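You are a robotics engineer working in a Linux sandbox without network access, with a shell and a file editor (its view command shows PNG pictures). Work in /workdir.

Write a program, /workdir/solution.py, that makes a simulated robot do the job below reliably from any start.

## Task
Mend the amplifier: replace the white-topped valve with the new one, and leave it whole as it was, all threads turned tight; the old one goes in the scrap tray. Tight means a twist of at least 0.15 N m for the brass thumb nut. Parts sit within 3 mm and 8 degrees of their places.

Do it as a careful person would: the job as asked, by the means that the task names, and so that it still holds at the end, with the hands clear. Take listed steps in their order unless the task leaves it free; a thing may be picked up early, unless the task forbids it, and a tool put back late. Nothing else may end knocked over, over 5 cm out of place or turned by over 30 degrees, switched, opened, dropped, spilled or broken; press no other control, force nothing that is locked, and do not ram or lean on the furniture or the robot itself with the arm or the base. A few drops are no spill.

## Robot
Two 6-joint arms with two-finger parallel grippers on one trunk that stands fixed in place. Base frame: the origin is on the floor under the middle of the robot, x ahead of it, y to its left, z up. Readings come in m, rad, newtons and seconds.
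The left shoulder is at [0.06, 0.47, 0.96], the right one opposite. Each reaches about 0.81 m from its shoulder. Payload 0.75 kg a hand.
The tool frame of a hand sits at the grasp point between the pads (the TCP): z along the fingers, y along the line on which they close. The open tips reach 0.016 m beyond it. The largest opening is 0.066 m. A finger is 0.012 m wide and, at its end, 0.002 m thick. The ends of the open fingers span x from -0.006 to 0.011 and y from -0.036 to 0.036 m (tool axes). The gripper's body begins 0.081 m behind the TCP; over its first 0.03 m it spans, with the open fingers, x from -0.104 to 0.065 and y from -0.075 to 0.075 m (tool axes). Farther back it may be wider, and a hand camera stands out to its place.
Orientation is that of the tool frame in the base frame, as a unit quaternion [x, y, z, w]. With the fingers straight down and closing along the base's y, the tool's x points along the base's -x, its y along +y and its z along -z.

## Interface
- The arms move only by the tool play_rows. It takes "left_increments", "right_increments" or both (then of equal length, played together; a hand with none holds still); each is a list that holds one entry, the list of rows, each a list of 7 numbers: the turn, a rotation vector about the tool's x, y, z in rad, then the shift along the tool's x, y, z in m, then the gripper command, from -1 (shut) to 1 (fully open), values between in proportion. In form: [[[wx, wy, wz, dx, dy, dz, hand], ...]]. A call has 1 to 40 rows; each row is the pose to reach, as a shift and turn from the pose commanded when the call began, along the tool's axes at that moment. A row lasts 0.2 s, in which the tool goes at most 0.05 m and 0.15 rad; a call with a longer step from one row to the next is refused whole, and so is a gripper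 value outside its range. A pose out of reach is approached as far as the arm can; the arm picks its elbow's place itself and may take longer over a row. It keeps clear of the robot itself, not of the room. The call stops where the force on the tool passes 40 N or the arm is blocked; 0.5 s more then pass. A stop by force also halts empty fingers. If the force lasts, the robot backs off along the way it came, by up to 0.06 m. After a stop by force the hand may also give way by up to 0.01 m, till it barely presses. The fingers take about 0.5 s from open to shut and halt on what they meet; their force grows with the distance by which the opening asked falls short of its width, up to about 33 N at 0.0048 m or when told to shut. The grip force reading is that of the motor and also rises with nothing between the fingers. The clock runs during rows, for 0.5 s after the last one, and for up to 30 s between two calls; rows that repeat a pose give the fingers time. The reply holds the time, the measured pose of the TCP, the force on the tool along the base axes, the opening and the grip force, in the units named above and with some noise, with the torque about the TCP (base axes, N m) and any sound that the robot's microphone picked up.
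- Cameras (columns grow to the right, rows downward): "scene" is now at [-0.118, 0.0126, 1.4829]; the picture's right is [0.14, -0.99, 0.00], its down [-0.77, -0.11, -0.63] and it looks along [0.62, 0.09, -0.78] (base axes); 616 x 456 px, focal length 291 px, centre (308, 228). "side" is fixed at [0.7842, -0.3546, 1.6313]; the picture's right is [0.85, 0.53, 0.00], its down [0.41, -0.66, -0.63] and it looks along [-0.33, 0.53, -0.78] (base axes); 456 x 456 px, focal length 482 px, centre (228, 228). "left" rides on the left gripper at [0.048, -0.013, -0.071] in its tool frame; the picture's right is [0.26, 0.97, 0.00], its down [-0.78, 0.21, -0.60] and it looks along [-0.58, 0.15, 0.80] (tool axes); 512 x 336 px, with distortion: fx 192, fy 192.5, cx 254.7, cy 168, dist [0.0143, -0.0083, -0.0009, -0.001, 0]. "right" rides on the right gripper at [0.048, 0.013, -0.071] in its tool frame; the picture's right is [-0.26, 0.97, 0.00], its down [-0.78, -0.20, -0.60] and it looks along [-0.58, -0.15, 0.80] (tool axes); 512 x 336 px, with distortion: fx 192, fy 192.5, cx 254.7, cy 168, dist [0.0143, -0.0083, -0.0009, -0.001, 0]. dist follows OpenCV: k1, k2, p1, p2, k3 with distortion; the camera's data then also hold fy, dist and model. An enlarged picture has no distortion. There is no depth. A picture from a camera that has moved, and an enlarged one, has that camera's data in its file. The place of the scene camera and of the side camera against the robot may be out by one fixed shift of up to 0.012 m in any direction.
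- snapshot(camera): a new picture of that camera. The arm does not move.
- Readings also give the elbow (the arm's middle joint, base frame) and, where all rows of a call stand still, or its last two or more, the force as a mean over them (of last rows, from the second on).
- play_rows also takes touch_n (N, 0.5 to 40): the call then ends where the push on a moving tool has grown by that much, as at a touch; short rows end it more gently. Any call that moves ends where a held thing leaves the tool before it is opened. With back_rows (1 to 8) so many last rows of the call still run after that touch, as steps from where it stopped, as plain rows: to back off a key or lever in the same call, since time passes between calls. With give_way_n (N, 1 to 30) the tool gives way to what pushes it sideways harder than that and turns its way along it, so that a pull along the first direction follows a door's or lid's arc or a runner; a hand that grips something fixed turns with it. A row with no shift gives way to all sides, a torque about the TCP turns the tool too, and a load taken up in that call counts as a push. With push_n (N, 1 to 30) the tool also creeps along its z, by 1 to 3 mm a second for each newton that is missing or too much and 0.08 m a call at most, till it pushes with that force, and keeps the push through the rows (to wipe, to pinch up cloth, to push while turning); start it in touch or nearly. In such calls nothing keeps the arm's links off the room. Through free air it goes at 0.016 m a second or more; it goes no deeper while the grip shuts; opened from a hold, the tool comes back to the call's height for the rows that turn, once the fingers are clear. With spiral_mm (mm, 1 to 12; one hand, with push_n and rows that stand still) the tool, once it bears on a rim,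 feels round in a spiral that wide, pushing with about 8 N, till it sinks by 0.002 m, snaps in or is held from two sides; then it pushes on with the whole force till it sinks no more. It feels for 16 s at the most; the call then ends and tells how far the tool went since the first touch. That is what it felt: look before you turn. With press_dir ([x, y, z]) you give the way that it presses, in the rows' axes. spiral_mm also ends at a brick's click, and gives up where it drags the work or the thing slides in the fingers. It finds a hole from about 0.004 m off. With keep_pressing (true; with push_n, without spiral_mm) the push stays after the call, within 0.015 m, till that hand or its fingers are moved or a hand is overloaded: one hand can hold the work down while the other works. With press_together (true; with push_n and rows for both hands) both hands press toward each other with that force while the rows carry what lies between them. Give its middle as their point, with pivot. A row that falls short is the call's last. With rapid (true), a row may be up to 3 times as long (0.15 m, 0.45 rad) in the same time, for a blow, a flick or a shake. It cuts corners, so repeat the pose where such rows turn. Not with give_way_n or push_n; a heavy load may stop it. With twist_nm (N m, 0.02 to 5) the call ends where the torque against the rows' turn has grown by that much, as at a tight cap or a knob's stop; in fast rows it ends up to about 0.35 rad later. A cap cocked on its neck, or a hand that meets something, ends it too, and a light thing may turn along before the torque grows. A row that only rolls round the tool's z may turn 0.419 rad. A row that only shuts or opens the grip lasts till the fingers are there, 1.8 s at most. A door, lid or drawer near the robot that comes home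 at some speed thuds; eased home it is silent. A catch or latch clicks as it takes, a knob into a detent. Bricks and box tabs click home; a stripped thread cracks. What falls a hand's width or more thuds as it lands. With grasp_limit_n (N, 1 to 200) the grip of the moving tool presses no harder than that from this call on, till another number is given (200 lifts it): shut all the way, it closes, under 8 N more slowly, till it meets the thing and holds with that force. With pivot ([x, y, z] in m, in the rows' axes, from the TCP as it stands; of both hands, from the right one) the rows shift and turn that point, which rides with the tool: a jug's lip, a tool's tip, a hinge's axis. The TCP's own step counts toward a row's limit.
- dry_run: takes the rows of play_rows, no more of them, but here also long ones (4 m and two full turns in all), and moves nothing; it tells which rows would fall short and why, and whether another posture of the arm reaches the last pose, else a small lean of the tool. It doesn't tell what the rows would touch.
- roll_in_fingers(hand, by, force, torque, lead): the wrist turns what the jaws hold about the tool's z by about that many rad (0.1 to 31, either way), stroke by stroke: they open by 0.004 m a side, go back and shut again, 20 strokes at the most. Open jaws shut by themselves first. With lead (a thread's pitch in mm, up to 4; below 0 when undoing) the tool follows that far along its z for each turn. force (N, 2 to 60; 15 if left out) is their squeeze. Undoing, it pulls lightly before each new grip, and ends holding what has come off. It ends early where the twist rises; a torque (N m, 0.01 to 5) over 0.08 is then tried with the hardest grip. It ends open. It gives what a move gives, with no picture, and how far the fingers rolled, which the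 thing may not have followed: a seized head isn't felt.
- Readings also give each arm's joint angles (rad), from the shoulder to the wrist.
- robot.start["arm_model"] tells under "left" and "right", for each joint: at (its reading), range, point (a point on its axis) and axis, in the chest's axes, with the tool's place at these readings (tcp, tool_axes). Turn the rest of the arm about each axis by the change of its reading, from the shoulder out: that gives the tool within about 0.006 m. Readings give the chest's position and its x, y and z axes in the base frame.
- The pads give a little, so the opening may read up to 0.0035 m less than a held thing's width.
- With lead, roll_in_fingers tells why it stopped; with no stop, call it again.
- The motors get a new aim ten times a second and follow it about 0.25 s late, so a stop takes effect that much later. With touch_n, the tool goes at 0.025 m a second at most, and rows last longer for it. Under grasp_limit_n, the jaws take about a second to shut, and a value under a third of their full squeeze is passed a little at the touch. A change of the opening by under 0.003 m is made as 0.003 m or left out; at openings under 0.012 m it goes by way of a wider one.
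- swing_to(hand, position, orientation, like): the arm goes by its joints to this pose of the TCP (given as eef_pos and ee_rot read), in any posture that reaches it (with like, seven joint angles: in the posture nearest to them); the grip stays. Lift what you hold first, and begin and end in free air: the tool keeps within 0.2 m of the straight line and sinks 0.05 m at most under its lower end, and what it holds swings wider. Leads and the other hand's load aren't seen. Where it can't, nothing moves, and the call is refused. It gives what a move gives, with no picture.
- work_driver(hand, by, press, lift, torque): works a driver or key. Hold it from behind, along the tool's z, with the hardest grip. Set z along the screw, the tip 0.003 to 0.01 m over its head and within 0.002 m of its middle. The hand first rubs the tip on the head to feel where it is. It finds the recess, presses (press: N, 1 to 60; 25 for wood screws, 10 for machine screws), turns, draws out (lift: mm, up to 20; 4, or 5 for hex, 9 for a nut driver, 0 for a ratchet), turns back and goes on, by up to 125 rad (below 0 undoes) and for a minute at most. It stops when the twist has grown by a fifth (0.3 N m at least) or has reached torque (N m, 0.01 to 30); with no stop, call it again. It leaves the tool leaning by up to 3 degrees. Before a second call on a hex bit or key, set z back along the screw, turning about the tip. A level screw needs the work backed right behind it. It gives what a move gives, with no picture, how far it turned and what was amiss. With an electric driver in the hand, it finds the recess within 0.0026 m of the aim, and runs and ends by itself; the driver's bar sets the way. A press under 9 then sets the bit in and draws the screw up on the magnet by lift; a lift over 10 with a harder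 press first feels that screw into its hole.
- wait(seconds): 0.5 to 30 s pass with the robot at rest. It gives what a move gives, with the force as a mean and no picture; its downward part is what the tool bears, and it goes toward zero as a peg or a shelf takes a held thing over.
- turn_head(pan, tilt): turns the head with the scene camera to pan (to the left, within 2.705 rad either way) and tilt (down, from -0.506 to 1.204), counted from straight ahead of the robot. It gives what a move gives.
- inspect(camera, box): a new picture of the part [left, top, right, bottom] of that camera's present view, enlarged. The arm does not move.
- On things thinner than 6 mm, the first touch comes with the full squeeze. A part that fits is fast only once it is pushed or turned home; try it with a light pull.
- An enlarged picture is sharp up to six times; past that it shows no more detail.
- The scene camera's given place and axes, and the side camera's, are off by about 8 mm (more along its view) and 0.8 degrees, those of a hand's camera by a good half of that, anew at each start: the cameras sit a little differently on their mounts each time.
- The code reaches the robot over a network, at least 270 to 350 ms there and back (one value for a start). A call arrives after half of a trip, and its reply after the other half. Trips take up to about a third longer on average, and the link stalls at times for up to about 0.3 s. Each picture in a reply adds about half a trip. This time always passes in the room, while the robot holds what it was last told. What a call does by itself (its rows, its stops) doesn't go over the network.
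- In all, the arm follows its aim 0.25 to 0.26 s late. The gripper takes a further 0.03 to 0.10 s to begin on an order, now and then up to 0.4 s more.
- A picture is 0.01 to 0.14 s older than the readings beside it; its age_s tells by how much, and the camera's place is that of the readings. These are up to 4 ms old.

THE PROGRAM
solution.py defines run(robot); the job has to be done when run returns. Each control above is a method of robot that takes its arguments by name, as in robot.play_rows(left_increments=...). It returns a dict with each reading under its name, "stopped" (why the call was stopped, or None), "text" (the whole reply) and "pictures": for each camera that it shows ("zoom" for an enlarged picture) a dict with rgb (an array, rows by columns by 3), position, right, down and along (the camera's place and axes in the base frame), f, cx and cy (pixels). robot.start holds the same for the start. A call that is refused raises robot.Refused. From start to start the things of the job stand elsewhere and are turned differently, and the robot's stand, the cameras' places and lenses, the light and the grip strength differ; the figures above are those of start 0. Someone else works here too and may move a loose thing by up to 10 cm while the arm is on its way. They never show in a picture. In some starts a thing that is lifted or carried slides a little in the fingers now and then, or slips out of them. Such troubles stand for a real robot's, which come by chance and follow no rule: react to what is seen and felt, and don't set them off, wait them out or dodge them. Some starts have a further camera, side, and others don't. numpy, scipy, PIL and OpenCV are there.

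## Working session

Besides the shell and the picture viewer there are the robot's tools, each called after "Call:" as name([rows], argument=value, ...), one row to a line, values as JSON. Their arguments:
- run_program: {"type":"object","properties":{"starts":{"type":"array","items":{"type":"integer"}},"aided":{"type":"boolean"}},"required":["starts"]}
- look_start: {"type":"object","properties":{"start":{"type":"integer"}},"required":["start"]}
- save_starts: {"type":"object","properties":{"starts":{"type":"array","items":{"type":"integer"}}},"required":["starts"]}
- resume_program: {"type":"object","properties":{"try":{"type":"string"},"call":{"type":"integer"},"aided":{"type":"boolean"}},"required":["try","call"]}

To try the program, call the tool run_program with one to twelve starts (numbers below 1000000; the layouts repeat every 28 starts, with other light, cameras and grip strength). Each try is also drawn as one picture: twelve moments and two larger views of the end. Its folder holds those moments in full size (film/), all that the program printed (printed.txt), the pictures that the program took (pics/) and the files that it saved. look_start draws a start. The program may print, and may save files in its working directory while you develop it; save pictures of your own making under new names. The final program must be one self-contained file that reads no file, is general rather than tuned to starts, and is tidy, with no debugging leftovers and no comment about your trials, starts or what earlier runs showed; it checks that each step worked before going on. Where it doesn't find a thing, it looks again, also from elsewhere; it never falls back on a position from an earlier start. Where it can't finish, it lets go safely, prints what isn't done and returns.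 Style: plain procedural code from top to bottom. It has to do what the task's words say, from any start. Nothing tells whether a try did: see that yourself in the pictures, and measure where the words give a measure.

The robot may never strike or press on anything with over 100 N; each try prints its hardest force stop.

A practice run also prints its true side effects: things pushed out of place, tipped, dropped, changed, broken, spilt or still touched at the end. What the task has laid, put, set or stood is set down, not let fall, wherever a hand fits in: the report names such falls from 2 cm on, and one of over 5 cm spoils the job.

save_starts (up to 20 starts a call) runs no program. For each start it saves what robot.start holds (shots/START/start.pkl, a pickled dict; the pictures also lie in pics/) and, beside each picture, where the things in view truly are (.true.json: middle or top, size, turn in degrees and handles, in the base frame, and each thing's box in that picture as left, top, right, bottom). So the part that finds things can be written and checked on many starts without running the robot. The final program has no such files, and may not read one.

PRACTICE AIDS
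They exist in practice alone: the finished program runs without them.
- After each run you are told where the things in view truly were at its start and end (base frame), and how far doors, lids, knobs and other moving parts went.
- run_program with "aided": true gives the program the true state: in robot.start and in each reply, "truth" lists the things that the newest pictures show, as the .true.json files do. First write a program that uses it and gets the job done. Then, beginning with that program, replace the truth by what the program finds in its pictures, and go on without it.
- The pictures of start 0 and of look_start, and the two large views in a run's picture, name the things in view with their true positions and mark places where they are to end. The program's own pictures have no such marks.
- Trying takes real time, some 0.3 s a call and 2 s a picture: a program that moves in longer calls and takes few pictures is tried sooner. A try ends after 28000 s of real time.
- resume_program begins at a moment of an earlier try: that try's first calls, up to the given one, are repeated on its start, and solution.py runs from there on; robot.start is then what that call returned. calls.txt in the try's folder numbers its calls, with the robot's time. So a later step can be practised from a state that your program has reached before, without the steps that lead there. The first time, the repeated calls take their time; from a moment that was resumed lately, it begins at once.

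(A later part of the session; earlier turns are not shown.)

```bash
cd /workdir && cat src/d_things.py
```

```text
def sighted_place(arm, point):
    """Sights the amplifier around a point given in its frame."""
    for width, reach in ((380, 0.01), (512, 0.03)):
        if sight_amplifier(arm, photograph(arm, apply(world["amplifier"], point), width), reach):
            return
    find_amplifier(arm)
    raise Trouble("the amplifier was not where it had been")


# ---------------------------------------------------------------- finding loose things

def list_things():
    """What is known of each loose thing. Postures place its middle over the surface that it rests on."""
    turns = [spin(angle) for angle in np.radians(np.arange(0, 180, 6))]
    on_rim = [turn @ frame(axes=rotation((0, np.pi / 2, 0))) @ frame((0, 0, 0.005)) for turn in turns[::2]]
    propped = [spin(angle) @ frame(axes=rotation(tilt)) for angle in np.radians(np.arange(0, 360, 9))
               for tilt in ((0.45, 0, 0), (0, 0.8, 0), (0, 1.5, 0))]
    lying = [spin(angle) @ frame(axes=rotation((0, np.pi / 2 + slant, 0))) @ frame((0, 0, -0.05))
             for angle in np.radians(np.arange(0, 360, 10)) for slant in (-0.25, 0, 0.25)]
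    common = {"middle": (0, 0, 0), "slants": [0], "turns": [-0.1, 0, 0.1], "flips": [0], "pose": None, "lost": True}
    world["nut"] = {side: dict(common, name="nut", model=NUT, marks=marks(NUT, [None, DARK, YELLOW]), size=0.055,
                               postures={0.009: [frame((0, 0, 0.005))], 0.012: on_rim}, middle=(0, 0, -0.005),
                               width=0.023, turns=[0], flips=[0, np.pi], side=side, height=0.0)
                    for side in (-1, 1)}
    world["bar"] = dict(common, name="bar", model=BAR, marks=BAR, size=0.24, postures={BAR_THICKNESS: turns, 0.025: propped},
                        width=BAR_WIDTH - 0.0025)
    world["tray"] = dict(common, name="tray", model=TRAY, marks=marks(TRAY, [None, None, YELLOW]), size=0.2,
                         postures={0.026: turns}, slants=[-0.15, 0, 0.15])
    for name, model, cues in (("old valve", OLD_VALVE, [DULL, BRIGHT, None, DULL]),
                              ("new valve", NEW_VALVE, [DULL, DULL, None, BRIGHT, BRIGHT, BLUE])):
        world[name] = dict(common, name=name, model=model, marks=marks(model, cues), size=0.16, width=0.028,
                           postures={0.011: lying, 0.05: [frame((0, 0, -0.05))]}, middle=(0, 0, 0.05),
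                           slants=np.arange(-3, 4) * 0.15, turns=[-0.2, 0, 0.2], flips=[0, np.pi])


def other_arm(arm):
    return world["left" if arm is world["right"] else "right"]


def middle_of(thing):
    return apply(thing["pose"], thing["middle"])


def close_up(arm, thing, pose):
    """A picture that just takes in a thing at that pose."""
    middle = apply(pose, thing["middle"])
    distance = norm(middle - (true_pose(arm) @ arm["mount"])[:3, 3])
    camera = photograph(arm, middle, np.clip(230 * thing["size"] / distance, 90, 512), thing)
    camera["screens"] += placed(true_pose(other_arm(arm)), whole_fingers(reading(other_arm(arm), "width")))
    keep(camera, thing['name'].replace(' ', ''), guess=pose)  #DEV
    return camera


def settle_either_way(camera, thing, guess, spread):
    """Also tries the thing end for end.

    A nut's plain top fits either side of it, so seeing its collar counts more. A valve seen along its axis
    fits any round thing, so that does not count at all.
    """
    fits = []
    for flip in thing["flips"]:
        flipped = turned_about(guess, guess[:3, 0] * flip, apply(guess, thing["middle"]))
        pose, quality = settle(camera, thing, flipped, spread)
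        facing = unit(apply(inv(pose), camera["pose"][:3, 3]) - thing["middle"])[2]
        if thing["name"].endswith("valve") and not -0.85 < facing < 0.975:
            quality = 0.0
        fits.append((quality - 0.05 * facing * (thing["name"] == "nut"), pose, quality))
    return max(fits, key=lambda f: f[0])[1:]


def sight(arm, thing):
    """Takes a new look at a thing where it was last seen; returns how far it is from there, or None."""
    judge = settle_either_way if thing["lost"] or thing["name"] == "nut" else settle
    pose, quality = judge(close_up(arm, thing, thing["pose"]), thing, thing["pose"], (0.006, 0.1))
    shift = norm(apply(pose, thing["middle"]) - middle_of(thing))
    log('sight', thing['name'], np.round(quality, 2), np.round(difference(pose @ frame(thing['middle']), thing['pose'] @ frame(thing['middle'])) * [1e3, 1e3, 1e3, 57, 57, 57], 1))  #DEV
    thing["lost"] = quality < CONVINCING
    if thing["lost"]:
        return None
    thing["pose"] = pose
    return shift


def whiteness(camera, pose):
    """How bright the darker parts of a valve's top are, against the brightest things in the picture."""
    points = apply(pose, lathe([(0.004, 0.0935), (0.009, 0.0915), (0.012, 0.088)]))
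    facing = (points - apply(pose, (0, 0, 0.08))) @ unit(camera["pose"][:3, 3] - points.mean(axis=0))
    shades = sample(camera["image"], project(camera, points[facing > np.median(facing)])[None]).min(axis=2)
    return np.percentile(shades, 30) / np.percentile(camera["image"], 97)


def is_other(thing, camera, pose):
    """Whether what was found at a pose is another thing of the same shape."""
    middle = apply(pose, thing["middle"])
    if thing["name"] == "nut":
        twin = world["nut"][-thing["side"]]
        return not twin["lost"] and norm(middle_of(twin) - middle) < 0.02
    if thing["name"].endswith("valve"):
        log('whiteness', np.round(whiteness(camera, pose), 2))  #DEV
        seated = any(norm(seat(side, 0.05)[:3, 3] - middle) < 0.035 for side in world["valves"])
        return seated or (whiteness(camera, pose) > WHITE) != (thing is world["old valve"])
    return False


def likely_poses(arm, thing, spot):
    """Searches one picture of the surroundings of a spot, and checks the best places in enlarged pictures."""
    camera, found = photograph(arm, spot, 400), []
    keep(camera, 'search', spot=spot)  #DEV
    camera["screens"] += screens(placed(world["amplifier"], amplifier_model()))
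    for level, low, high in LEVELS:
        for height, postures in thing["postures"].items():
            centre = np.r_[spot[:2], on_amplifier(z=level + height)[2, 3]]
            for guess in candidates(camera, thing["marks"], postures, centre, 0.346, 3):
                place = apply(inv(world["amplifier"]) @ guess, thing["middle"])[:2]
                if (place < low).any() or (place > high).any():
                    continue
                view = close_up(arm, thing, guess)
                pose, quality = settle_either_way(view, thing, guess, (0.01, 0.2))
                log('checked', thing['name'], np.round(quality, 2), np.round(apply(pose, thing['middle']), 3))  #DEV
                if quality > 0.55 and not is_other(thing, view, pose):
                    if quality > 0.8:
                        return [pose]
                    found.append((quality, pose))
    return [pose for _, pose in sorted(found, key=lambda f: -f[0])]


def find(arm, thing):
    """Searches the bench for a thing, from where it was last seen outward, twice over with the hand turned."""
    stand_by(other_arm(arm))
    if not arm["thing"]:
        open_hand(arm, 0.066)
    last = on_amplifier(0.05, -0.22) if thing["pose"] is None else thing["pose"]
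    first = np.r_[apply(last, thing["middle"])[:2], BENCH_HEIGHT]
    spots = [on_amplifier(x, y)[:3, 3] for x in (-0.06, 0.14) for y in (-0.42, -0.22, -0.02, 0.18)]
    spots = [spot for spot in spots if norm((spot - arm["shoulder"])[:2]) < 0.78]
    for turn in (0.0, np.sign(arm["shoulder"][1])):
        for spot in [first] + sorted(spots, key=lambda spot: norm(spot - first)):
            look_at(arm, spot, 0.26, turn)
            for pose in likely_poses(arm, thing, spot):
                flip = thing is world["bar"] and pose[:3, 1] @ last[:3, 1] < 0
                thing["pose"] = pose @ spin(np.pi * flip)
                look_at(arm, middle_of(thing), 0.15, turn)
                if sight(arm, thing) is not None:
                    return
    raise Trouble(f"the {thing['name']} was not found")


# ---------------------------------------------------------------- picking up and setting down

def take_hold(arm, thing, force):
    """Shuts the fingers on a thing; returns whether they met it."""
    width = shut_hand(arm, force)
    log('took', thing['name'], width)  #DEV
    if abs(width - thing["width"]) > 0.004:
        return False
    arm["thing"], arm["held"] = thing, inv(true_pose(arm)) @ thing["pose"]
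    return True


def measure_hold(arm):
    """Looks at how the held thing sits in the fingers."""
    thing = arm["thing"]
    camera = close_up(arm, thing, true_pose(arm) @ arm["held"])
    camera.update(pose=arm["mount"], screens=placed(inv(camera["tool"]), camera["screens"]))
    held, quality = settle(camera, thing, arm["held"], (0.004, 0.06))
    log('hold', thing['name'], np.round(quality, 2), np.round(difference(held @ frame(thing['middle']), arm['held'] @ frame(thing['middle'])) * [1e3, 1e3, 1e3, 57, 57, 57], 1), 'at', np.round(held[:3, 3] * 1e3, 1), np.round(held[:3, 2], 3))  #DEV
    if quality < 0.35:
        raise Trouble(f"the {thing['name']} is not seen clearly in the hand")
    if quality > 0.6:
        arm["held"] = held if thing is world["bar"] else squared(held, np.array([0, 1, 0]))


def pick_up(arm, thing, grips, force):
    """Picks up a loose thing with the best of the grips that the function grips offers."""
    misses = 0
    for _ in range(8):
        if arm["thing"] is thing:
            return
        if thing["lost"]:
            find(arm, thing)
        options = grips(arm, thing, misses)
        opening = thing["width"] + 0.018
        grip = choose(arm, options, opening)
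        travel(arm, backed(grip, 0.045))
        open_hand(arm, opening)
        grip = inv(thing["pose"]) @ grip
        shift = sight(arm, thing)
        if shift is None or shift > 0.015:
            continue
        move(arm, backed(thing["pose"] @ grip, 0.02), 0.01, 0.001)
        if sight(arm, thing) is None:
            continue
        grip = thing["pose"] @ grip
        move(arm, backed(grip, 0.012), 0.01, 0.001)
        if advance(arm, grip, grip[:3, 2]):
            open_hand(arm, thing["width"] + 0.008)
            advance(arm, grip, grip[:3, 2])
        if take_hold(arm, thing, force):
            nudge(arm, 0.025 * UP, 0.008)
            measure_hold(arm)
        else:
            misses += 1
            open_hand(arm, opening)
            move(arm, backed(true_pose(arm), 0.04), 0.015)
    if arm["thing"] is not thing:
        raise Trouble(f"the {thing['name']} could not be picked up")


def set_down(arm, goal, room=0.018):
    """Lowers the held thing until it rests, lets go and draws back."""
    travel(arm, raised(goal, 0.035))
    move(arm, raised(goal, 0.008), 0.01, 0.0015, 0.003)
    if not advance(arm, raised(goal, -0.02)):
        raise Trouble(f"the {arm['thing']['name']} met nothing to rest on")
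    let_go(arm, room)


def let_go(arm, room=0.018, back=0.035):
    thing = arm["thing"]
    play(arm, [relaxed_aim(arm)] * 2)
    thing.update(pose=true_pose(arm) @ arm["held"], lost=False)
    open_hand(arm, thing["width"] + room)
    move(arm, backed(true_pose(arm), back), 0.015)


def approach(arm, goal, target):
    """Comes down over a pose on the amplifier, sighting it around target; returns where that pose then is."""
    goal = inv(world["amplifier"]) @ goal
    travel(arm, within_reach(arm, raised(world["amplifier"] @ goal, 0.05)))
    sighted_place(arm, target)
    move(arm, within_reach(arm, raised(world["amplifier"] @ goal, 0.025)))
    sighted_place(arm, target)
    return world["amplifier"] @ goal
```

```bash
cd /workdir && cat src/e_nuts.py
```

```text
# ---------------------------------------------------------------- the thumb nuts

def stud_point(side, height=0.0):
    """The middle of a nut's top when it stands that high over the bar."""
    return on_amplifier(0, side * STUD_Y, BAR_TOP + NUT_HEIGHT + height)[:3, 3]


def nut_grip(top, lean, yaw, offset=0.0035):
    """The tool holding a nut; offset is how far the nut lies off the wrist's axis, toward the fingers' middle."""
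    axes = rotation(UP * yaw) @ rotation((0, -lean, 0)) @ DOWN
    return frame(top - 0.0055 * UP - axes @ (offset, 0, 0.0115), axes)


def nut_posture(arm, top):
    """Lean and yaw for turning a nut: upright enough to roll the wrist, or else leaning for short strokes."""
    yaw = heading(outward(arm, top))
    for lean in np.radians(np.arange(43)):
        stroke_end, allowance = (0, 0.005) if lean < ROLLING_LEAN else (SHORT_STROKE, -0.002)
        if norm(apply(nut_grip(top, lean, yaw + stroke_end), (0, 0, -0.2)) - arm["shoulder"]) <= WRIST_REACH + allowance:
            return lean, yaw
    raise Trouble("a nut is out of reach")


def swing(arm, centre, angle, free=False):
    """Turns the whole hand about the upright through centre; a positive angle undoes a nut."""
    path, start, count = [read_joints(arm)], true_pose(arm), int(abs(angle) / 0.12) + 1
    for share in np.arange(1, count + 1) / count:
        path.append(true_joints_for(arm, turned_about(start, UP * angle * share, centre), path[-1]))
    return follow(arm, path, free)


def start_stroke(arm, top, way, rolling):
    """Brings the open fingers round a nut, wound back for a stroke: way 1 undoes it, way -1 does it up."""
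    lean, yaw = nut_posture(arm, top)
    open_hand(arm, 0.038)
    if rolling:
        roll_to(arm, -way * ROLL_LIMIT)
        grip = nut_grip(top, lean, yaw, 0.0) @ spin(way * ROLL_LIMIT)
    else:
        grip = nut_grip(top, lean, yaw - way * SHORT_STROKE)
        if abs(read_joints(arm)[5]) > 1.5:
            roll_to(arm, -way * SHORT_STROKE)
        swing(arm, top, wrap(heading(grip[:3, 1]) - heading(true_pose(arm)[:3, 1])), True)
    move(arm, grip, 0.01, 0.0012, 0.002)


def go_to_nut(arm, nut):
    """Brings the open hand over a nut that is on its stud."""
    side, height = nut["side"], min(nut["height"], THREAD)
    open_hand(arm, 0.05)
    approach(arm, nut_grip(stud_point(side), *nut_posture(arm, stud_point(side))), (0, 0.06 * side, BAR_TOP))
    nut["pose"] = frame(stud_point(side, height))
    if sight(arm, nut) is None:
        world["nuts"].discard(side)
        raise Trouble("a nut is no longer on its stud")


def grip_on_stud(arm, force):
    if shut_hand(arm, force) < 0.018:
        raise Trouble("the fingers missed a nut")


def stroke(arm, nut, way, force):
    """Turns the nut on a stud by one stroke; returns how far that carries it along the thread."""
    top = stud_point(nut["side"], min(nut["height"], THREAD))
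    rolling = nut_posture(arm, top)[0] < ROLLING_LEAN
    start_stroke(arm, top, way, rolling)
    grip_on_stud(arm, force)
    if rolling:
        roll_to(arm, way * ROLL_LIMIT)
    else:
        swing(arm, top, 2 * way * SHORT_STROKE)
    return PITCH * (ROLL_LIMIT if rolling else SHORT_STROKE) / np.pi


def comes_along(arm, nut):
    """Lifts the nut that is gripped on its stud, and takes a firm hold of it if it follows.

    The lightly shut fingers slide off a nut that the thread still holds.
    """
    side, start = nut["side"], true_pose(arm)
    top = stud_point(side, min(nut["height"], THREAD))
    world["nuts"].add(side)
    arm["thing"], risen = None, 0.0
    for extra in (0, 0, 0.005, 0.01, 0.015):
        if risen < 0.017:
            risen += nudge(arm, (0.022 + extra - risen) * UP)
    play(arm, [arm["aim"]] * 4)
    log('comes along?', np.round(risen * 1e3), reading(arm, 'width'))  #DEV
    if risen < 0.017 or reading(arm, "width") < 0.018:
        return False
    world["nuts"].discard(side)
    arm["thing"], arm["held"] = nut, inv(start) @ frame(top)
    shut_hand(arm, FIRM_GRIP)
    measure_hold(arm)
    return True


def sits_on_stud(arm, nut):
    """Finds a nut that was lost, and tells whether it has stayed on its stud."""
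    if nut["lost"]:
        find(arm, nut)
    if arm["thing"] is nut or nut["pose"][2, 3] < on_amplifier(z=BAR_TOP)[2, 3]:
        return False
    sighted_place(arm, (0, 0.06 * nut["side"], BAR_TOP))
    if sight(arm, nut) is None or nut["pose"][2, 2] < 0.9 or norm((middle_of(nut) - stud_point(nut["side"]))[:2]) > 0.005:
        return False
    nut["height"] = THREAD
    return True


def suits_stud(lean, needed):
    return -0.15 < lean - needed < 0.33


def nut_grips(arm, nut, misses):
    """An upright nut is gripped with the lean that its stud needs, any other from as near its top side as can be."""
    axis, top = nut["pose"][:3, 2], apply(nut["pose"], (0, 0, -NUT_HEIGHT / 2)) + NUT_HEIGHT / 2 * UP
    if axis[2] > 0.9:
        needed = nut_posture(arm, stud_point(nut["side"]))[0]
        return [(abs(yaw) + abs(lean - needed) + 4 * (not suits_stud(lean, needed)), nut_grip(top, lean, yaw))
                for yaw in ALL_ROUND for lean in needed + np.radians(np.arange(-63, 43, 7)) if abs(lean) < 0.75]
    yaws = ALL_ROUND if axis[2] < -0.9 else heading(axis) + np.array([0, np.pi])
    grips = [nut_grip(top, lean, yaw) for yaw in yaws for lean in np.radians(np.arange(-40, 46, 5))]
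    return [(4 * grip[:3, 2] @ axis + 0.2 * grip[0, 0], grip) for grip in grips]


def lean_on_nut(arm):
    """How far the hand would lean if it held its nut upright."""
    return np.arctan2(-arm["held"][0, 2], -arm["held"][2, 2])


def park_nut(arm):
    """Sets the held nut on the board: upright if the hand can lean that far, else on its rim, else upside down.

    On its rim, it is the easier to right the more its top faces the robot.
    """
    lean, options = lean_on_nut(arm), []
    if -0.2 < lean < 0.8:
        spots = [PARKING_X + NUT_SPACING / 2 * arm["thing"]["side"]]
    else:
        spots = [-0.04, -0.015, 0.01, 0.035]
    tilts = [(quarter * np.pi / 2 + off, 4 * abs(quarter) + 4 * abs(off)) for quarter in range(-2, 3)
             for off in 0.08 * (np.arange(-2, 3) if quarter else np.arange(-6, 7))]
    for x in spots:
        top = on_amplifier(x, PARKING_Y, BOARD_TOP + NUT_HEIGHT)[:3, 3]
        for yaw in ALL_ROUND:
            upright = holding(arm, top, yaw)
            for tilt, cost in tilts:
                cost += 5 * x + 0.2 * abs(yaw) + abs(np.sin(yaw)) + np.sin(tilt) * np.cos(yaw)
                if abs(wrap(lean - tilt)) < 0.85:
                    options.append((cost, turned_about(upright, upright[:3, 1] * tilt, top - 0.004 * UP)))
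    set_down(arm, choose(arm, options, 0.035), 0.012)


def pick_up_nut(arm, nut):
    """Picks up a nut, and sets it down for a new grip until it is right side up in a hand that leans as its stud needs."""
    needed = nut_posture(arm, stud_point(nut["side"]))[0]
    for _ in range(6):
        pick_up(arm, nut, nut_grips, FIRM_GRIP)
        log('lean on nut', np.round(np.degrees([lean_on_nut(arm), needed])))  #DEV
        if suits_stud(lean_on_nut(arm), needed):
            return
        park_nut(arm)
    raise Trouble("a nut does not come right side up")


def unscrew(arm, nut):
    """Undoes a nut stroke by stroke; near the thread's end it is let go only when it will not lift off."""
    go_to_nut(arm, nut)
    while nut["height"] < 2 * THREAD:
        nut["height"] += stroke(arm, nut, 1, LIGHT_GRIP if nut["height"] else FULL_GRIP)
        if nut["height"] > THREAD - 0.0007 and comes_along(arm, nut):
            return
    raise Trouble("a nut does not come off")


def take_off_nut(side):
    arm, nut = world["left"], world["nut"][side]
    if side in world["nuts"] or sits_on_stud(arm, nut):
        unscrew(arm, nut)
    pick_up_nut(arm, nut)
    park_nut(arm)
    if sight(arm, nut) is None or nut["pose"][2, 2] < 0.9:
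        raise Trouble("a nut does not stand where it was set down")


def twist(arm):
    """The torque with which a nut resists being done up, as the wrist's motor feels it."""
    axis = true_pose(arm)[:3, 2]
    return np.dot(reading(arm, "torque"), axis) / axis[2]


def start_thread(arm, nut):
    """Sets the held nut on its stud and turns it until the thread holds it."""
    side = nut["side"]
    yaw = nut_posture(arm, stud_point(side))[1] + SHORT_STROKE
    for _ in range(5):
        approach(arm, holding(arm, stud_point(side, THREAD), yaw), (0, 0.07 * side, BAR_TOP))
        measure_hold(arm)
        move(arm, holding(arm, stud_point(side, THREAD + 0.009), yaw), 0.005, 0.0008)
        advance(arm, holding(arm, stud_point(side, THREAD - 0.008), yaw))
        log('on stud', np.round(((true_pose(arm) @ arm['held'])[:3, 3] - stud_point(side)) * 1e3, 1))  #DEV
        swing(arm, stud_point(side), -2 * SHORT_STROKE)
        shut_hand(arm, LIGHT_GRIP)
        nut["height"] = THREAD - 0.0003
        if not comes_along(arm, nut):
            return
    raise Trouble("a nut does not catch its thread")


def tighten(arm, nut):
    """Turns a nut in small steps until it resists with the tightening torque."""
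    top = stud_point(nut["side"])
    start_stroke(arm, top, -1, False)
    friction = np.mean([twist(arm) for _ in range(4) if not swing(arm, top, -0.03)] or [0.0])
    log('friction', friction)  #DEV
    for _ in range(10):
        start_stroke(arm, top, -1, False)
        grip_on_stud(arm, FULL_GRIP)
        turned, felt = 0.0, [0.0]
        while turned < 2 * SHORT_STROKE - 0.1 and reading(arm, "width") > 0.0205:
            step = 0.15 if felt[-1] < 0.1 else 0.04
            swing(arm, top, -step)
            turned += step
            felt.append(twist(arm) - friction)
            if np.mean(felt[-2:]) > TIGHTENING_TORQUE:
                log('felt', np.round(felt, 2), reading(arm, 'width'))  #DEV
                return
        log('felt', np.round(felt, 2), reading(arm, 'width'))  #DEV
    raise Trouble("a nut does not come tight")


def put_on_nut(side):
    arm, nut = world["left"], world["nut"][side]
    if side in world["nuts"]:
        go_to_nut(arm, nut)
    elif sits_on_stud(arm, nut):
        go_to_nut(arm, nut)
        nut["height"] -= stroke(arm, nut, -1, LIGHT_GRIP)
        comes_along(arm, nut)
    if side not in world["nuts"]:
        pick_up_nut(arm, nut)
        start_thread(arm, nut)
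        checkpoint(f'started{side}')  #DEV
    step = 0.0
    while nut["height"] > step + 0.0001:
        step = stroke(arm, nut, -1, LIGHT_GRIP)
        nut["height"] -= step
    checkpoint(f'rundown{side}')  #DEV
    tighten(arm, nut)
    open_hand(arm, 0.04)
    move(arm, within_reach(arm, raised(true_pose(arm), 0.035)), 0.015)


# ---------------------------------------------------------------- the retainer bar

def bar_grip(depth=DEEP_BAR_GRIP, lean=0.0, station=0.0):
    """The tool across the bar, in the bar's frame, with the camera toward its y and the tips that deep below its top."""
    axes = rotation(UP * -np.pi / 2) @ rotation((0, -lean, 0)) @ DOWN
    return frame((0, station, -depth) - axes @ (0.0035, 0, FINGER_TIP), axes)


def rolled(pose, angle):
    """The bar's pose, turned about its long middle line."""
    return pose @ turned_about(np.eye(4), (0, angle, 0), -BAR_THICKNESS / 2 * UP)


def bar_grips(arm, bar, misses):
    """The bar is gripped by its edges, as deep as there is room, unless it stands on one of them."""
    on_edge = abs(bar["pose"][2, 0]) > 0.7
    bar["width"] = BAR_THICKNESS - 0.001 if on_edge else BAR_WIDTH - 0.0025
    quarters, depths = ((-1, 1), [(0.0, 0)]) if on_edge else ((0, 2), [(DEEP_BAR_GRIP, 0), (0.0125, 0.7), (SHALLOW_BAR_GRIP, 1.5)])
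    options = []
    for quarter in quarters:
        for askew in (0, -0.25, 0.25, -0.5, 0.5):
            for flip in (0, np.pi):
                pose = rolled(bar["pose"], quarter * np.pi / 2 + askew) @ spin(flip)
                for station in (0, -0.012, 0.012, -0.06, 0.06, -0.075, 0.075):
                    for lean in (0, 0.2, -0.2, 0.4, -0.4, 0.65, -0.65):
                        for depth, cost in depths:
                            grip = pose @ bar_grip(depth, lean, station)
                            cost += abs(lean) + flip / 2 + 5 * abs(askew) + 50 * abs(station) + 3 * grip[2, 2]
                            if grip[2, 2] < -0.65:
                                options.append((cost, grip))
    return options


def holds_bar_squarely(arm):
    held = arm["held"]
    return held[2, 2] < -0.9 and abs(held[1, 2]) < 0.15 and abs(held[0, 3]) < 0.022


def lay_bar_down(arm):
    """Lays the bar on the front of the board, as flat as the hand's hold on it allows."""
    options = []
    for flip in (0, np.pi):
        for about in np.radians(np.arange(-180, 180, 10)):
            for pitch in (0, -0.1, 0.1, -0.2, 0.2):
                rest = rolled(on_amplifier(-0.062, 0.165) @ spin(flip) @ frame(axes=rotation((pitch, 0, 0))), about)
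                pose = rest @ inv(arm["held"])
                pose[2, 3] = on_amplifier(z=BOARD_TOP)[2, 3] + hang(arm, pose)
                if pose[2, 2] < -0.65 and abs(rest[2, 0]) < 0.9:
                    options.append((3 * abs(rest[2, 0]) + 8 * abs(pitch) + 0.1 * flip, pose))
    set_down(arm, choose(arm, options, arm["thing"]["width"] + 0.018))
    world["bar"]["lost"] = True


def park_bar(arm):
    """Lays the bar across the two parked nuts, which leaves room for a deep grip."""
    near, far = (middle_of(world["nut"][side]) for side in (-1, 1))
    if not holds_bar_squarely(arm) or abs(norm(far - near) - NUT_SPACING) > 0.012:
        lay_bar_down(arm)
        return
    rest = frame((near + far) / 2) @ spin(heading(far - near) + np.pi / 2)
    rest[2, 3] = on_amplifier(z=BOARD_TOP + NUT_HEIGHT + BAR_THICKNESS)[2, 3]
    set_down(arm, min((rest @ spin(flip) @ inv(arm["held"]) for flip in (0, np.pi)), key=lambda pose: pose[0, 0]))


def pick_up_bar(arm):
    """Picks up the bar, and lays it down for a new grip until it is held squarely."""
    for _ in range(4):
        pick_up(arm, world["bar"], bar_grips, FULL_GRIP)
        if holds_bar_squarely(arm):
            return
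        lay_bar_down(arm)
    raise Trouble("the bar sits badly in the hand")


def take_off_bar():
    arm, bar = world["left"], world["bar"]
    if world["bar on"]:
        open_hand(arm, 0.056)
        move(arm, approach(arm, on_amplifier(z=BAR_TOP) @ bar_grip(), (0, 0, BAR_TOP)), 0.01, 0.001, 0.001)
        bar.update(pose=on_amplifier(z=BAR_TOP), lost=False)
        if not take_hold(arm, bar, FULL_GRIP):
            raise Trouble("the bar was not gripped")
        nudge(arm, 0.025 * UP)
        world["bar on"] = False
        measure_hold(arm)
        checkpoint('barheld')  #DEV
    pick_up(arm, bar, bar_grips, FULL_GRIP)
    park_bar(arm)


def put_on_bar():
    """Lowers the bar onto its studs; where it stops on them it is lifted and tried a little aside."""
    arm = world["left"]
    pick_up_bar(arm)
    approach(arm, on_amplifier(z=BAR_TOP + 0.003) @ inv(arm["held"]), (0, 0, BAR_TOP))
    for x, y in SEEKING:
        measure_hold(arm)
        move(arm, on_amplifier(x, y, BAR_TOP + 0.026) @ inv(arm["held"]), 0.01, 0.0008)
        advance(arm, on_amplifier(x, y, BAR_TOP - 0.008) @ inv(arm["held"]))
        measure_hold(arm)
        off = difference(true_pose(arm) @ arm["held"], on_amplifier(z=BAR_TOP))
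        log('bar', np.round(off * [1e3, 1e3, 1e3, 57, 57, 57], 1))  #DEV
        if abs(off[2]) < 0.0035 and norm(off[3:5]) < 0.05:
            let_go(arm)
            world["bar on"] = True
            return
        nudge(arm, (0.03 - off[2]) * UP)
        sighted_place(arm, (0, 0, BAR_TOP))
    raise Trouble("the bar does not go onto its studs")
```

```bash
cd /workdir && cat src/f_valves.py src/g_run.py; ./lg.sh runs/048_start33 260 | sed -n '/STEP take off the left nut/,/STEP scrap/p' | tail -42
```

```text
# ---------------------------------------------------------------- the valves

def seat(side, height=0.0):
    """The pose of a valve that stands that high over its seat, with its y along the fingers' closing line."""
    return on_amplifier(0, side * SOCKET_Y, VALVE_SEAT + height) @ spin(-np.pi / 2)


def top_grip():
    """The left hand reaching down over a valve's top, in the valve's frame."""
    axes = rotation((0, -TOP_GRIP_LEAN, 0)) @ DOWN
    return frame((0, 0, 0.053) - axes @ (0.0035, 0, FINGER_TIP), axes)


def cross_grip(station=0.036, slant=0.0):
    """The right hand across a valve, in the valve's frame; a positive slant turns the top away from the wrist."""
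    axes = rotation((0, np.pi / 2 - slant, 0))
    return frame((0, 0, station) - axes @ (0.0035, 0, 0.0055), axes)


def valve_grips(arm, valve, misses):
    pose = squared(valve["pose"], np.cross(valve["pose"][:3, 2], -UP))
    upright = pose[2, 2] > 0.7
    stations = np.roll([0.036, 0.02, 0.05, 0.066], -misses)
    options = []
    for rank, station in enumerate(stations):
        for slant in np.radians(np.arange(-45, 46, 7.5)):
            for about in np.radians(np.arange(-180, 180, 20) if upright else np.arange(-40, 41, 5)):
                for askew in (0, -0.14, 0.14):
                    grip = pose @ spin(about) @ cross_grip(station, slant) @ spin(askew)
                    cost = 0.4 * rank + abs(slant) + (slant < -0.2) + 3 * abs(askew) + 3 * abs(grip[2, 1])
                    if grip[2, 2] < -0.6 and (askew == 0 or grip[:3, 0] @ outward(arm, grip[:3, 3]) > 0.7):
                        options.append((cost, grip))
    return options


def suits_handover(held):
    """Whether a valve in the right hand offers its top to the left one."""
    station = (np.array([0.0035, 0, 0.0055]) - held[:3, 3]) @ held[:3, 2]
    return -0.22 < held[2, 2] < 0.65 and held[0, 2] < 0 and station < 0.045


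def lying(point, yaw, slant=0.0, about=0.0):
    """A valve lying with its middle at a point and its top toward yaw."""
    return frame(point) @ spin(yaw) @ frame(axes=rotation((0, np.pi / 2 + slant, 0))) @ spin(about) @ frame((0, 0, -0.047))


def lay_aside(arm):
    """Lays the held valve down to the right of the chassis, clear of the tray."""
    options = []
    for y in (-0.17, -0.2, -0.23, -0.33, -0.36, -0.39):
        point = on_amplifier(-0.01, y, VALVE_RADIUS + BOARD_TOP * (y > -0.28))[:3, 3]
        for yaw in ALL_ROUND[np.abs(np.sin(ALL_ROUND)) < 0.6]:
            for rise in (0, 0.1, 0.2):
                pose = lying(point + 0.04 * rise * UP, yaw, -rise)
                line = apply(inv(world["tray"]["pose"]) @ pose, np.outer((0, 0.5, 1), UP * VALVE_LENGTH))
                if (np.abs(line[:, :2]) > (0.095, 0.07)).any(axis=1).all():
                    options.append((abs(np.sin(yaw)) + 8 * rise - 2 * y, pose @ inv(arm["held"])))
    set_down(arm, choose(arm, options, 0.046), 0.014)


def hand_over(giver, taker):
    """Passes a valve between the hands, which meet in a V over the right end of the board."""
    valve, outward_lean = giver["thing"], rotation((0, -0.3, 0))
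    place = on_amplifier(0.03, -0.19, 0.19) @ frame(axes=outward_lean @ rotation((-np.pi / 4, 0, 0))) @ frame((0, 0, -0.05))
    places = {"left": place, "right": place @ spin(np.pi / 2)}
    grip = top_grip() if taker is world["left"] else cross_grip()
    stand_by(taker)
    travel(giver, places[giver["name"]] @ inv(giver["held"]))
    measure_hold(giver)
    open_hand(taker, 0.05)
    valve["pose"] = true_pose(giver) @ giver["held"]
    for distance in (0.065, 0.045, 0.015):
        valve["pose"] = squared(valve["pose"], places[taker["name"]][:3, 1])
        move(taker, backed(valve["pose"] @ grip, distance), 0.025, 0.003, 0.003)
        if sight(taker, valve) is None:
            raise Trouble(f"the {taker['name']} hand does not see the valve that it is to take")
    move(taker, squared(valve["pose"], places[taker["name"]][:3, 1]) @ grip, 0.01, 0.001)
    if not take_hold(taker, valve, FIRM_GRIP):
        raise Trouble(f"the {taker['name']} hand missed the valve")
    open_hand(giver, 0.048)
    move(giver, backed(true_pose(giver), 0.06), 0.015)
    stand_by(giver)
    measure_hold(taker)


def white_topped_side(arm):
    """Which of the two valves has the white top."""
    approach(arm, seat(0, 0.04) @ top_grip(), (0, 0, BAR_TOP - 0.03))
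    camera = photograph(arm, seat(0, VALVE_LENGTH)[:3, 3], 400)
    keep(camera, 'tops')  #DEV
    shades = {side: whiteness(camera, seat(side)) for side in (-1, 1)}
    log('tops', shades)  #DEV
    side = max(shades, key=shades.get)
    if shades[side] < 1.3 * shades[-side]:
        raise Trouble("neither valve has a clearly white top")
    return side


def grip_in_socket(arm, valve, side, height=0.0):
    """Takes hold of a valve that stands in a socket."""
    open_hand(arm, 0.046)
    approach(arm, seat(side, 0.025) @ top_grip(), (0, side * SOCKET_Y, SOCKET_TOP))
    move(arm, seat(side, 0.02) @ top_grip(), 0.01, 0.002)
    sighted_place(arm, (0, side * SOCKET_Y, SOCKET_TOP))
    move(arm, seat(side, height) @ top_grip(), 0.01, 0.001)
    valve.update(pose=seat(side, height), lost=False)
    if not take_hold(arm, valve, FULL_GRIP):
        raise Trouble(f"the {valve['name']} was not gripped")


def pull_old_valve(arm, side):
    """Pulls harder and harder until the valve is heard or felt to leave its socket."""
    valve, world["heard"] = world["old valve"], ""
    grip_in_socket(arm, valve, side)
    arm["thing"] = None
    for pull in (0.022, 0.032, 0.045, 0.06):
        risen = nudge(arm, pull * UP)
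        log('pull', pull, np.round(risen, 4), reading(arm, 'force'), world['heard'])  #DEV
        if "pop" in world["heard"] or risen > 0.012:
            break
    if "pop" not in world["heard"] and (sight(arm, valve) or 0) < 0.008:
        raise Trouble("the old valve does not leave its socket")
    world["valves"].discard(side)
    arm["thing"] = valve
    nudge(arm, max(0.025 - risen, 0.004) * UP)
    measure_hold(arm)


def lay_in_tray(arm):
    tray = world["tray"]
    for _ in range(6):
        if tray["lost"]:
            find(arm, tray)
        floor = tray["pose"] @ frame((0, 0, VALVE_RADIUS - TRAY_DEPTH))
        options = [(2 * abs(slant) + abs(about), floor @ lying((0, 0, 0), yaw, slant, about) @ inv(arm["held"]))
                   for yaw in (0, np.pi) for slant in (0, -0.08, 0.08, -0.16, 0.16) for about in np.arange(-0.3, 0.31, 0.05)]
        options = [(cost + 0.1 * pose[:3, 0] @ outward(arm, pose[:3, 3]), pose) for cost, pose in options]
        goal = choose(arm, options, 0.04)
        travel(arm, within_reach(arm, raised(goal, 0.08) @ frame((0.03, 0, 0))))
        goal = inv(tray["pose"]) @ goal @ arm["held"]
        shift = sight(arm, tray)
        if shift is not None and shift < 0.015:
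            measure_hold(arm)
            set_down(arm, tray["pose"] @ goal @ inv(arm["held"]), 0.01)
            return
    raise Trouble("the tray does not stay in sight")


def lies_in_tray(arm, valve):
    """Looks at a loose valve and at the tray, and tells whether the one lies in the other."""
    open_hand(arm, 0.066)
    for thing in (valve, world["tray"]):
        if thing["lost"] or sight(arm, thing) is None:
            find(arm, thing)
    place = apply(inv(world["tray"]["pose"]), middle_of(valve))
    log('in tray', np.round(place * 1e3))  #DEV
    return abs(place[0]) < 0.03 and abs(place[1]) < 0.03 and place[2] < 0.003


def scrap_old_valve():
    left, right, valve = world["left"], world["right"], world["old valve"]
    if world["tray"]["pose"] is None:
        find(right, world["tray"])
    if len(world["valves"]) == 2:
        stand_by(right)
        world["side"] = white_topped_side(left)
        pull_old_valve(left, world["side"])
        checkpoint('pulled')  #DEV
    if left["thing"]:
        hand_over(left, right)
        checkpoint('oldright')  #DEV
    if right["thing"] or not lies_in_tray(right, valve):
        pick_up(right, valve, valve_grips, FIRM_GRIP)
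        lay_in_tray(right)
        move(right, within_reach(right, raised(true_pose(right), 0.05) @ frame((0.02, 0, 0))))
        if not lies_in_tray(right, valve):
            raise Trouble("the old valve does not lie in the tray")


def valve_offset(arm, side):
    """Where the held valve's end is against its seat, from new looks at both."""
    sighted_place(arm, (0, side * SOCKET_Y, SOCKET_TOP))
    measure_hold(arm)
    log('valve at', np.round(difference(true_pose(arm) @ arm['held'], seat(side)) * [1e3, 1e3, 1e3, 57, 57, 57], 1), tr('valve')[1:])  #DEV
    return difference(true_pose(arm) @ arm["held"], seat(side))[:3]


def enter_socket(arm, side):
    """Lowers the spigot onto the socket's hole; where it stops on the rim it is lifted and tried a little aside."""
    above = SOCKET_TOP - VALVE_SEAT + 0.01
    approach(arm, seat(side, above - 0.005) @ inv(arm["held"]), (0, side * SOCKET_Y, SOCKET_TOP))
    for x, y in SEEKING:
        move(arm, seat(side, above) @ inv(arm["held"]), 0.005, 0.001)
        valve_offset(arm, side)
        advance(arm, frame((x, y, -0.006)) @ seat(side) @ inv(arm["held"]))
        height = valve_offset(arm, side)[2]
        if height < 0.009:
            return
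        nudge(arm, (above - height) * UP)
    raise Trouble("the new valve does not go into its socket")


def press_home(arm, side):
    """Presses the valve down until it snaps in; if nothing is heard, a light pull has to leave it there."""
    shut_hand(arm, FULL_GRIP)
    for force in (12, 26, 34, 42, 50, 58):
        press(arm, force)
        if "snap" in world["heard"]:
            break
    else:
        shut_hand(arm, LIGHT_GRIP / 2)
        nudge(arm, 0.01 * UP)
    if valve_offset(arm, side)[2] > 0.0035:
        raise Trouble("the new valve is not fast in its socket")


def fetch_new_valve(left, right, side):
    """Gets the new valve into the left hand: from the bench by way of the right hand, or where it stands in the socket."""
    valve = world["new valve"]
    if valve["pose"] is not None and not right["thing"] and norm(valve["pose"][:3, 3] - seat(side)[:3, 3]) < 0.01:
        grip_in_socket(left, valve, side, 0.002)
        return
    stand_by(left)
    for _ in range(3):
        pick_up(right, valve, valve_grips, FIRM_GRIP)
        checkpoint('newright')  #DEV
        if suits_handover(right["held"]):
            hand_over(right, left)
            checkpoint('newleft')  #DEV
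            return
        lay_aside(right)
    raise Trouble("the new valve sits badly in the right hand")


def fit_new_valve():
    left, side, world["heard"] = world["left"], world["side"], ""
    if not left["thing"]:
        fetch_new_valve(left, world["right"], side)
    if norm(difference(true_pose(left) @ left["held"], seat(side))[:3]) > 0.008:
        enter_socket(left, side)
    press_home(left, side)
    world["valves"].add(side)
    let_go(left, back=0.045)


# ---------------------------------------------------------------- the job

def calibrate_cameras():
    for arm, point in ((world["right"], (0.3, -0.3, 1.1)), (world["left"], (0.36, 0.12, 1.11))):
        move(arm, reaching(arm, point, 0))
        calibrate_camera(arm)


def survey():
    """Lets each hand see the amplifier, which ties both arms to it."""
    left, right = world["left"], world["right"]
    stand_by(right)
    find_amplifier(left)
    stand_by(left)
    find_amplifier(right)
    look_at(right, on_amplifier(0.02, -0.1, 0.08)[:3, 3], 0.2, -0.6)
    sight_amplifier(right, photograph(right), 0.03)
    stand_by(right)


def check_the_whole():
    """A last look at both nuts."""
    for side in (1, -1):
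        go_to_nut(world["left"], world["nut"][side])


def free_hands():
    """Opens each empty hand and draws it back from whatever it is near."""
    for arm in (world["left"], world["right"]):
        if not arm["thing"] and true_pose(arm)[2, 3] < TRAVEL_HEIGHT + 0.05:
            open_hand(arm, max(reading(arm, "width"), 0.046))
            move(arm, backed(true_pose(arm), 0.045), 0.015)


def empty_hand(arm):
    """Sets down what a hand still holds at its resting place."""
    if arm["thing"]:
        {"nut": park_nut, "bar": park_bar}.get(arm["thing"]["name"], lay_aside)(arm)


def lower_and_let_go(arm):
    """Sets down what a hand still holds on whatever is straight below."""
    if arm["thing"]:
        advance(arm, raised(true_pose(arm), BENCH_HEIGHT - true_pose(arm)[2, 3]))
        let_go(arm)


def attempt(step, *arguments):
    """Runs a step; returns what went wrong, or None."""
    try:
        step(*arguments)
    except (Trouble, world["robot"].Refused) as trouble:
        log('TROUBLE', step.__name__, trouble)  #DEV
        return str(trouble)
    return None


def work(steps):
    """Takes the steps in order, each again after a mishap; returns the names of those that are not done."""
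    for index, (name, *step) in enumerate(steps):
        for _ in range(ATTEMPTS):
            log('STEP', name)  #DEV
            trouble = attempt(*step)
            if trouble is None:
                checkpoint(name.replace(' ', '_'))  #DEV
                break
            print(f"{name}: {trouble}")
            attempt(free_hands)
        else:
            return [name for name, *_ in steps[index:]]
    return []


STEPS = [("calibrate the cameras", calibrate_cameras),
         ("find the amplifier", survey),
         ("take off the left nut", take_off_nut, 1),
         ("take off the right nut", take_off_nut, -1),
         ("take off the bar", take_off_bar),
         ("scrap the old valve", scrap_old_valve),
         ("fit the new valve", fit_new_valve),
         ("put on the bar", put_on_bar),
         ("put on the right nut", put_on_nut, -1),
         ("put on the left nut", put_on_nut, 1),
         ("check the whole", check_the_whole)]


def run(robot):
    set_up(robot)
    list_things()
    not_done = work(STEPS)
    for arm in (world["left"], world["right"]):
        for step in (empty_hand, lower_and_let_go, stand_by):
            attempt(step, arm)
    print("Not done: " + ", ".join(not_done) if not_done else "The amplifier is mended.")
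[14 t22] STEP take off the left nut
   amp 0.98 0.97
[20 t29] sight nut 0.89 [ 0.4 -0.1 -0.6 0.1 -0.2 -2.7]
[54 t114] comes along? 22.0 0.0003
[61 t131] comes along? 20.0 0.0229
[63 t133] hold nut 0.91 [-0.7 0.4 0.1 0.6 -0.7 1.2] at [-0.5 0.2 5.1] [ 0.007 0.014 -1. ]
[63 t133] lean on nut [-0. 0.]
[63 t133] chose 1.62 lean 4.0 yaw 0.0 crowding {5: (3.5)}
[73 t151] lags 1.4(-0.2,1.0) 1.4(-0.3,1.1) 1.5(-0.0,0.2) 3.8(-0.2,0.2) 6.2(-0.3,0.2) [-0.6, -0.3, 12.0]
[77 t155] sight nut 0.94 [ 0.6 0.2 -0.4 -0.1 4.3 0.7]
[77 t155] CHECKPOINT take_off_the_left_nut
[77 t155] STEP take off the right nut
   amp 0.98 0.98
[84 t165] sight nut 0.86 [ 0.4 -0.3 -0.7 -0.2 -0. -1.8]
[123 t256] comes along? 24.0 0.0
[133 t277] comes along? 20.0 0.0229
[135 t278] hold nut 0.88 [ 0.2 0.4 0.1 -0.5 0.5 -0.1] at [0.6 0.1 5.3] [ 0.009 -0.013 -1. ]
[135 t278] lean on nut [-1. 0.]
[135 t278] chose -0.08 lean 1.0 yaw 0.0 crowding {}
[145 t297] lags -0.9(-0.1,-0.5) -0.4(-0.5,0.1) 0.0(-0.1,0.2) 2.2(-0.1,0.2) 3.5(-0.7,0.3) [-5.3, 4.4, 18.5]
[149 t301] sight nut 0.95 [-0.2 0.4 0.7 0.1 -0.5 0.1]
[149 t301] CHECKPOINT take_off_the_right_nut
[149 t301] STEP take off the bar
   amp 0.95 0.92
[161 t321] took bar 0.0351
[163 t324] hold bar 0.83 [-1. -1.2 -2.1 -1.4 11.8 -0.4] at [ 2. -0.3 -4.9] [-0.209 -0.021 -0.978]
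[163 t324] CHECKPOINT barheld
[164 t327] SAID left stopped in row 4 (left hand): the force on the tool passed its limit at 40 N (the readings are from after the stop); the commanded pose is now the measured one :: stops so far: 1, the hardest at 40 N | stopped in row 4 (left hand): the for
[165 t328] SAID left stopped in row 3 (left hand): the force on the tool passed its limit at 40 N (the readings are from after the stop); the commanded pose is now the measured one :: stops so far: 2, the hardest at 40 N | stopped in row 3 (left hand): the for
[166 t330] SAID left stopped in row 3 (left hand): the force on the tool passed its limit at 40 N (the readings are from after the stop); the commanded pose is now the measured one :: stops so far: 3, the hardest at 40 N | stopped in row 3 (left hand): the for
[166 t330] TROUBLE take_off_bar the left arm was stopped: stopped in row 3 (left hand): the force on the tool passed its limit at 40 N (the readings are from after the stop); the commanded pose is now the measured one
[166 t330] STEP take off the bar
[167 t331] SAID left stopped in row 3 (left hand): the force on the tool passed its limit at 40 N (the readings are from after the stop); the commanded pose is now the measured one :: stops so far: 4, the hardest at 40 N | stopped in row 3 (left hand): the for
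[168 t333] SAID left None :: stops so far: 4, the hardest at 40 N
[176 t348] lags -0.1(-1.8,0.9) 1.1(-1.0,1.2) 2.0(-0.8,1.5) 4.3(-0.9,1.5) [0.5, -2.3, 16.9]
[179 t353] CHECKPOINT take_off_the_bar
[179 t353] STEP scrap the old valve
```

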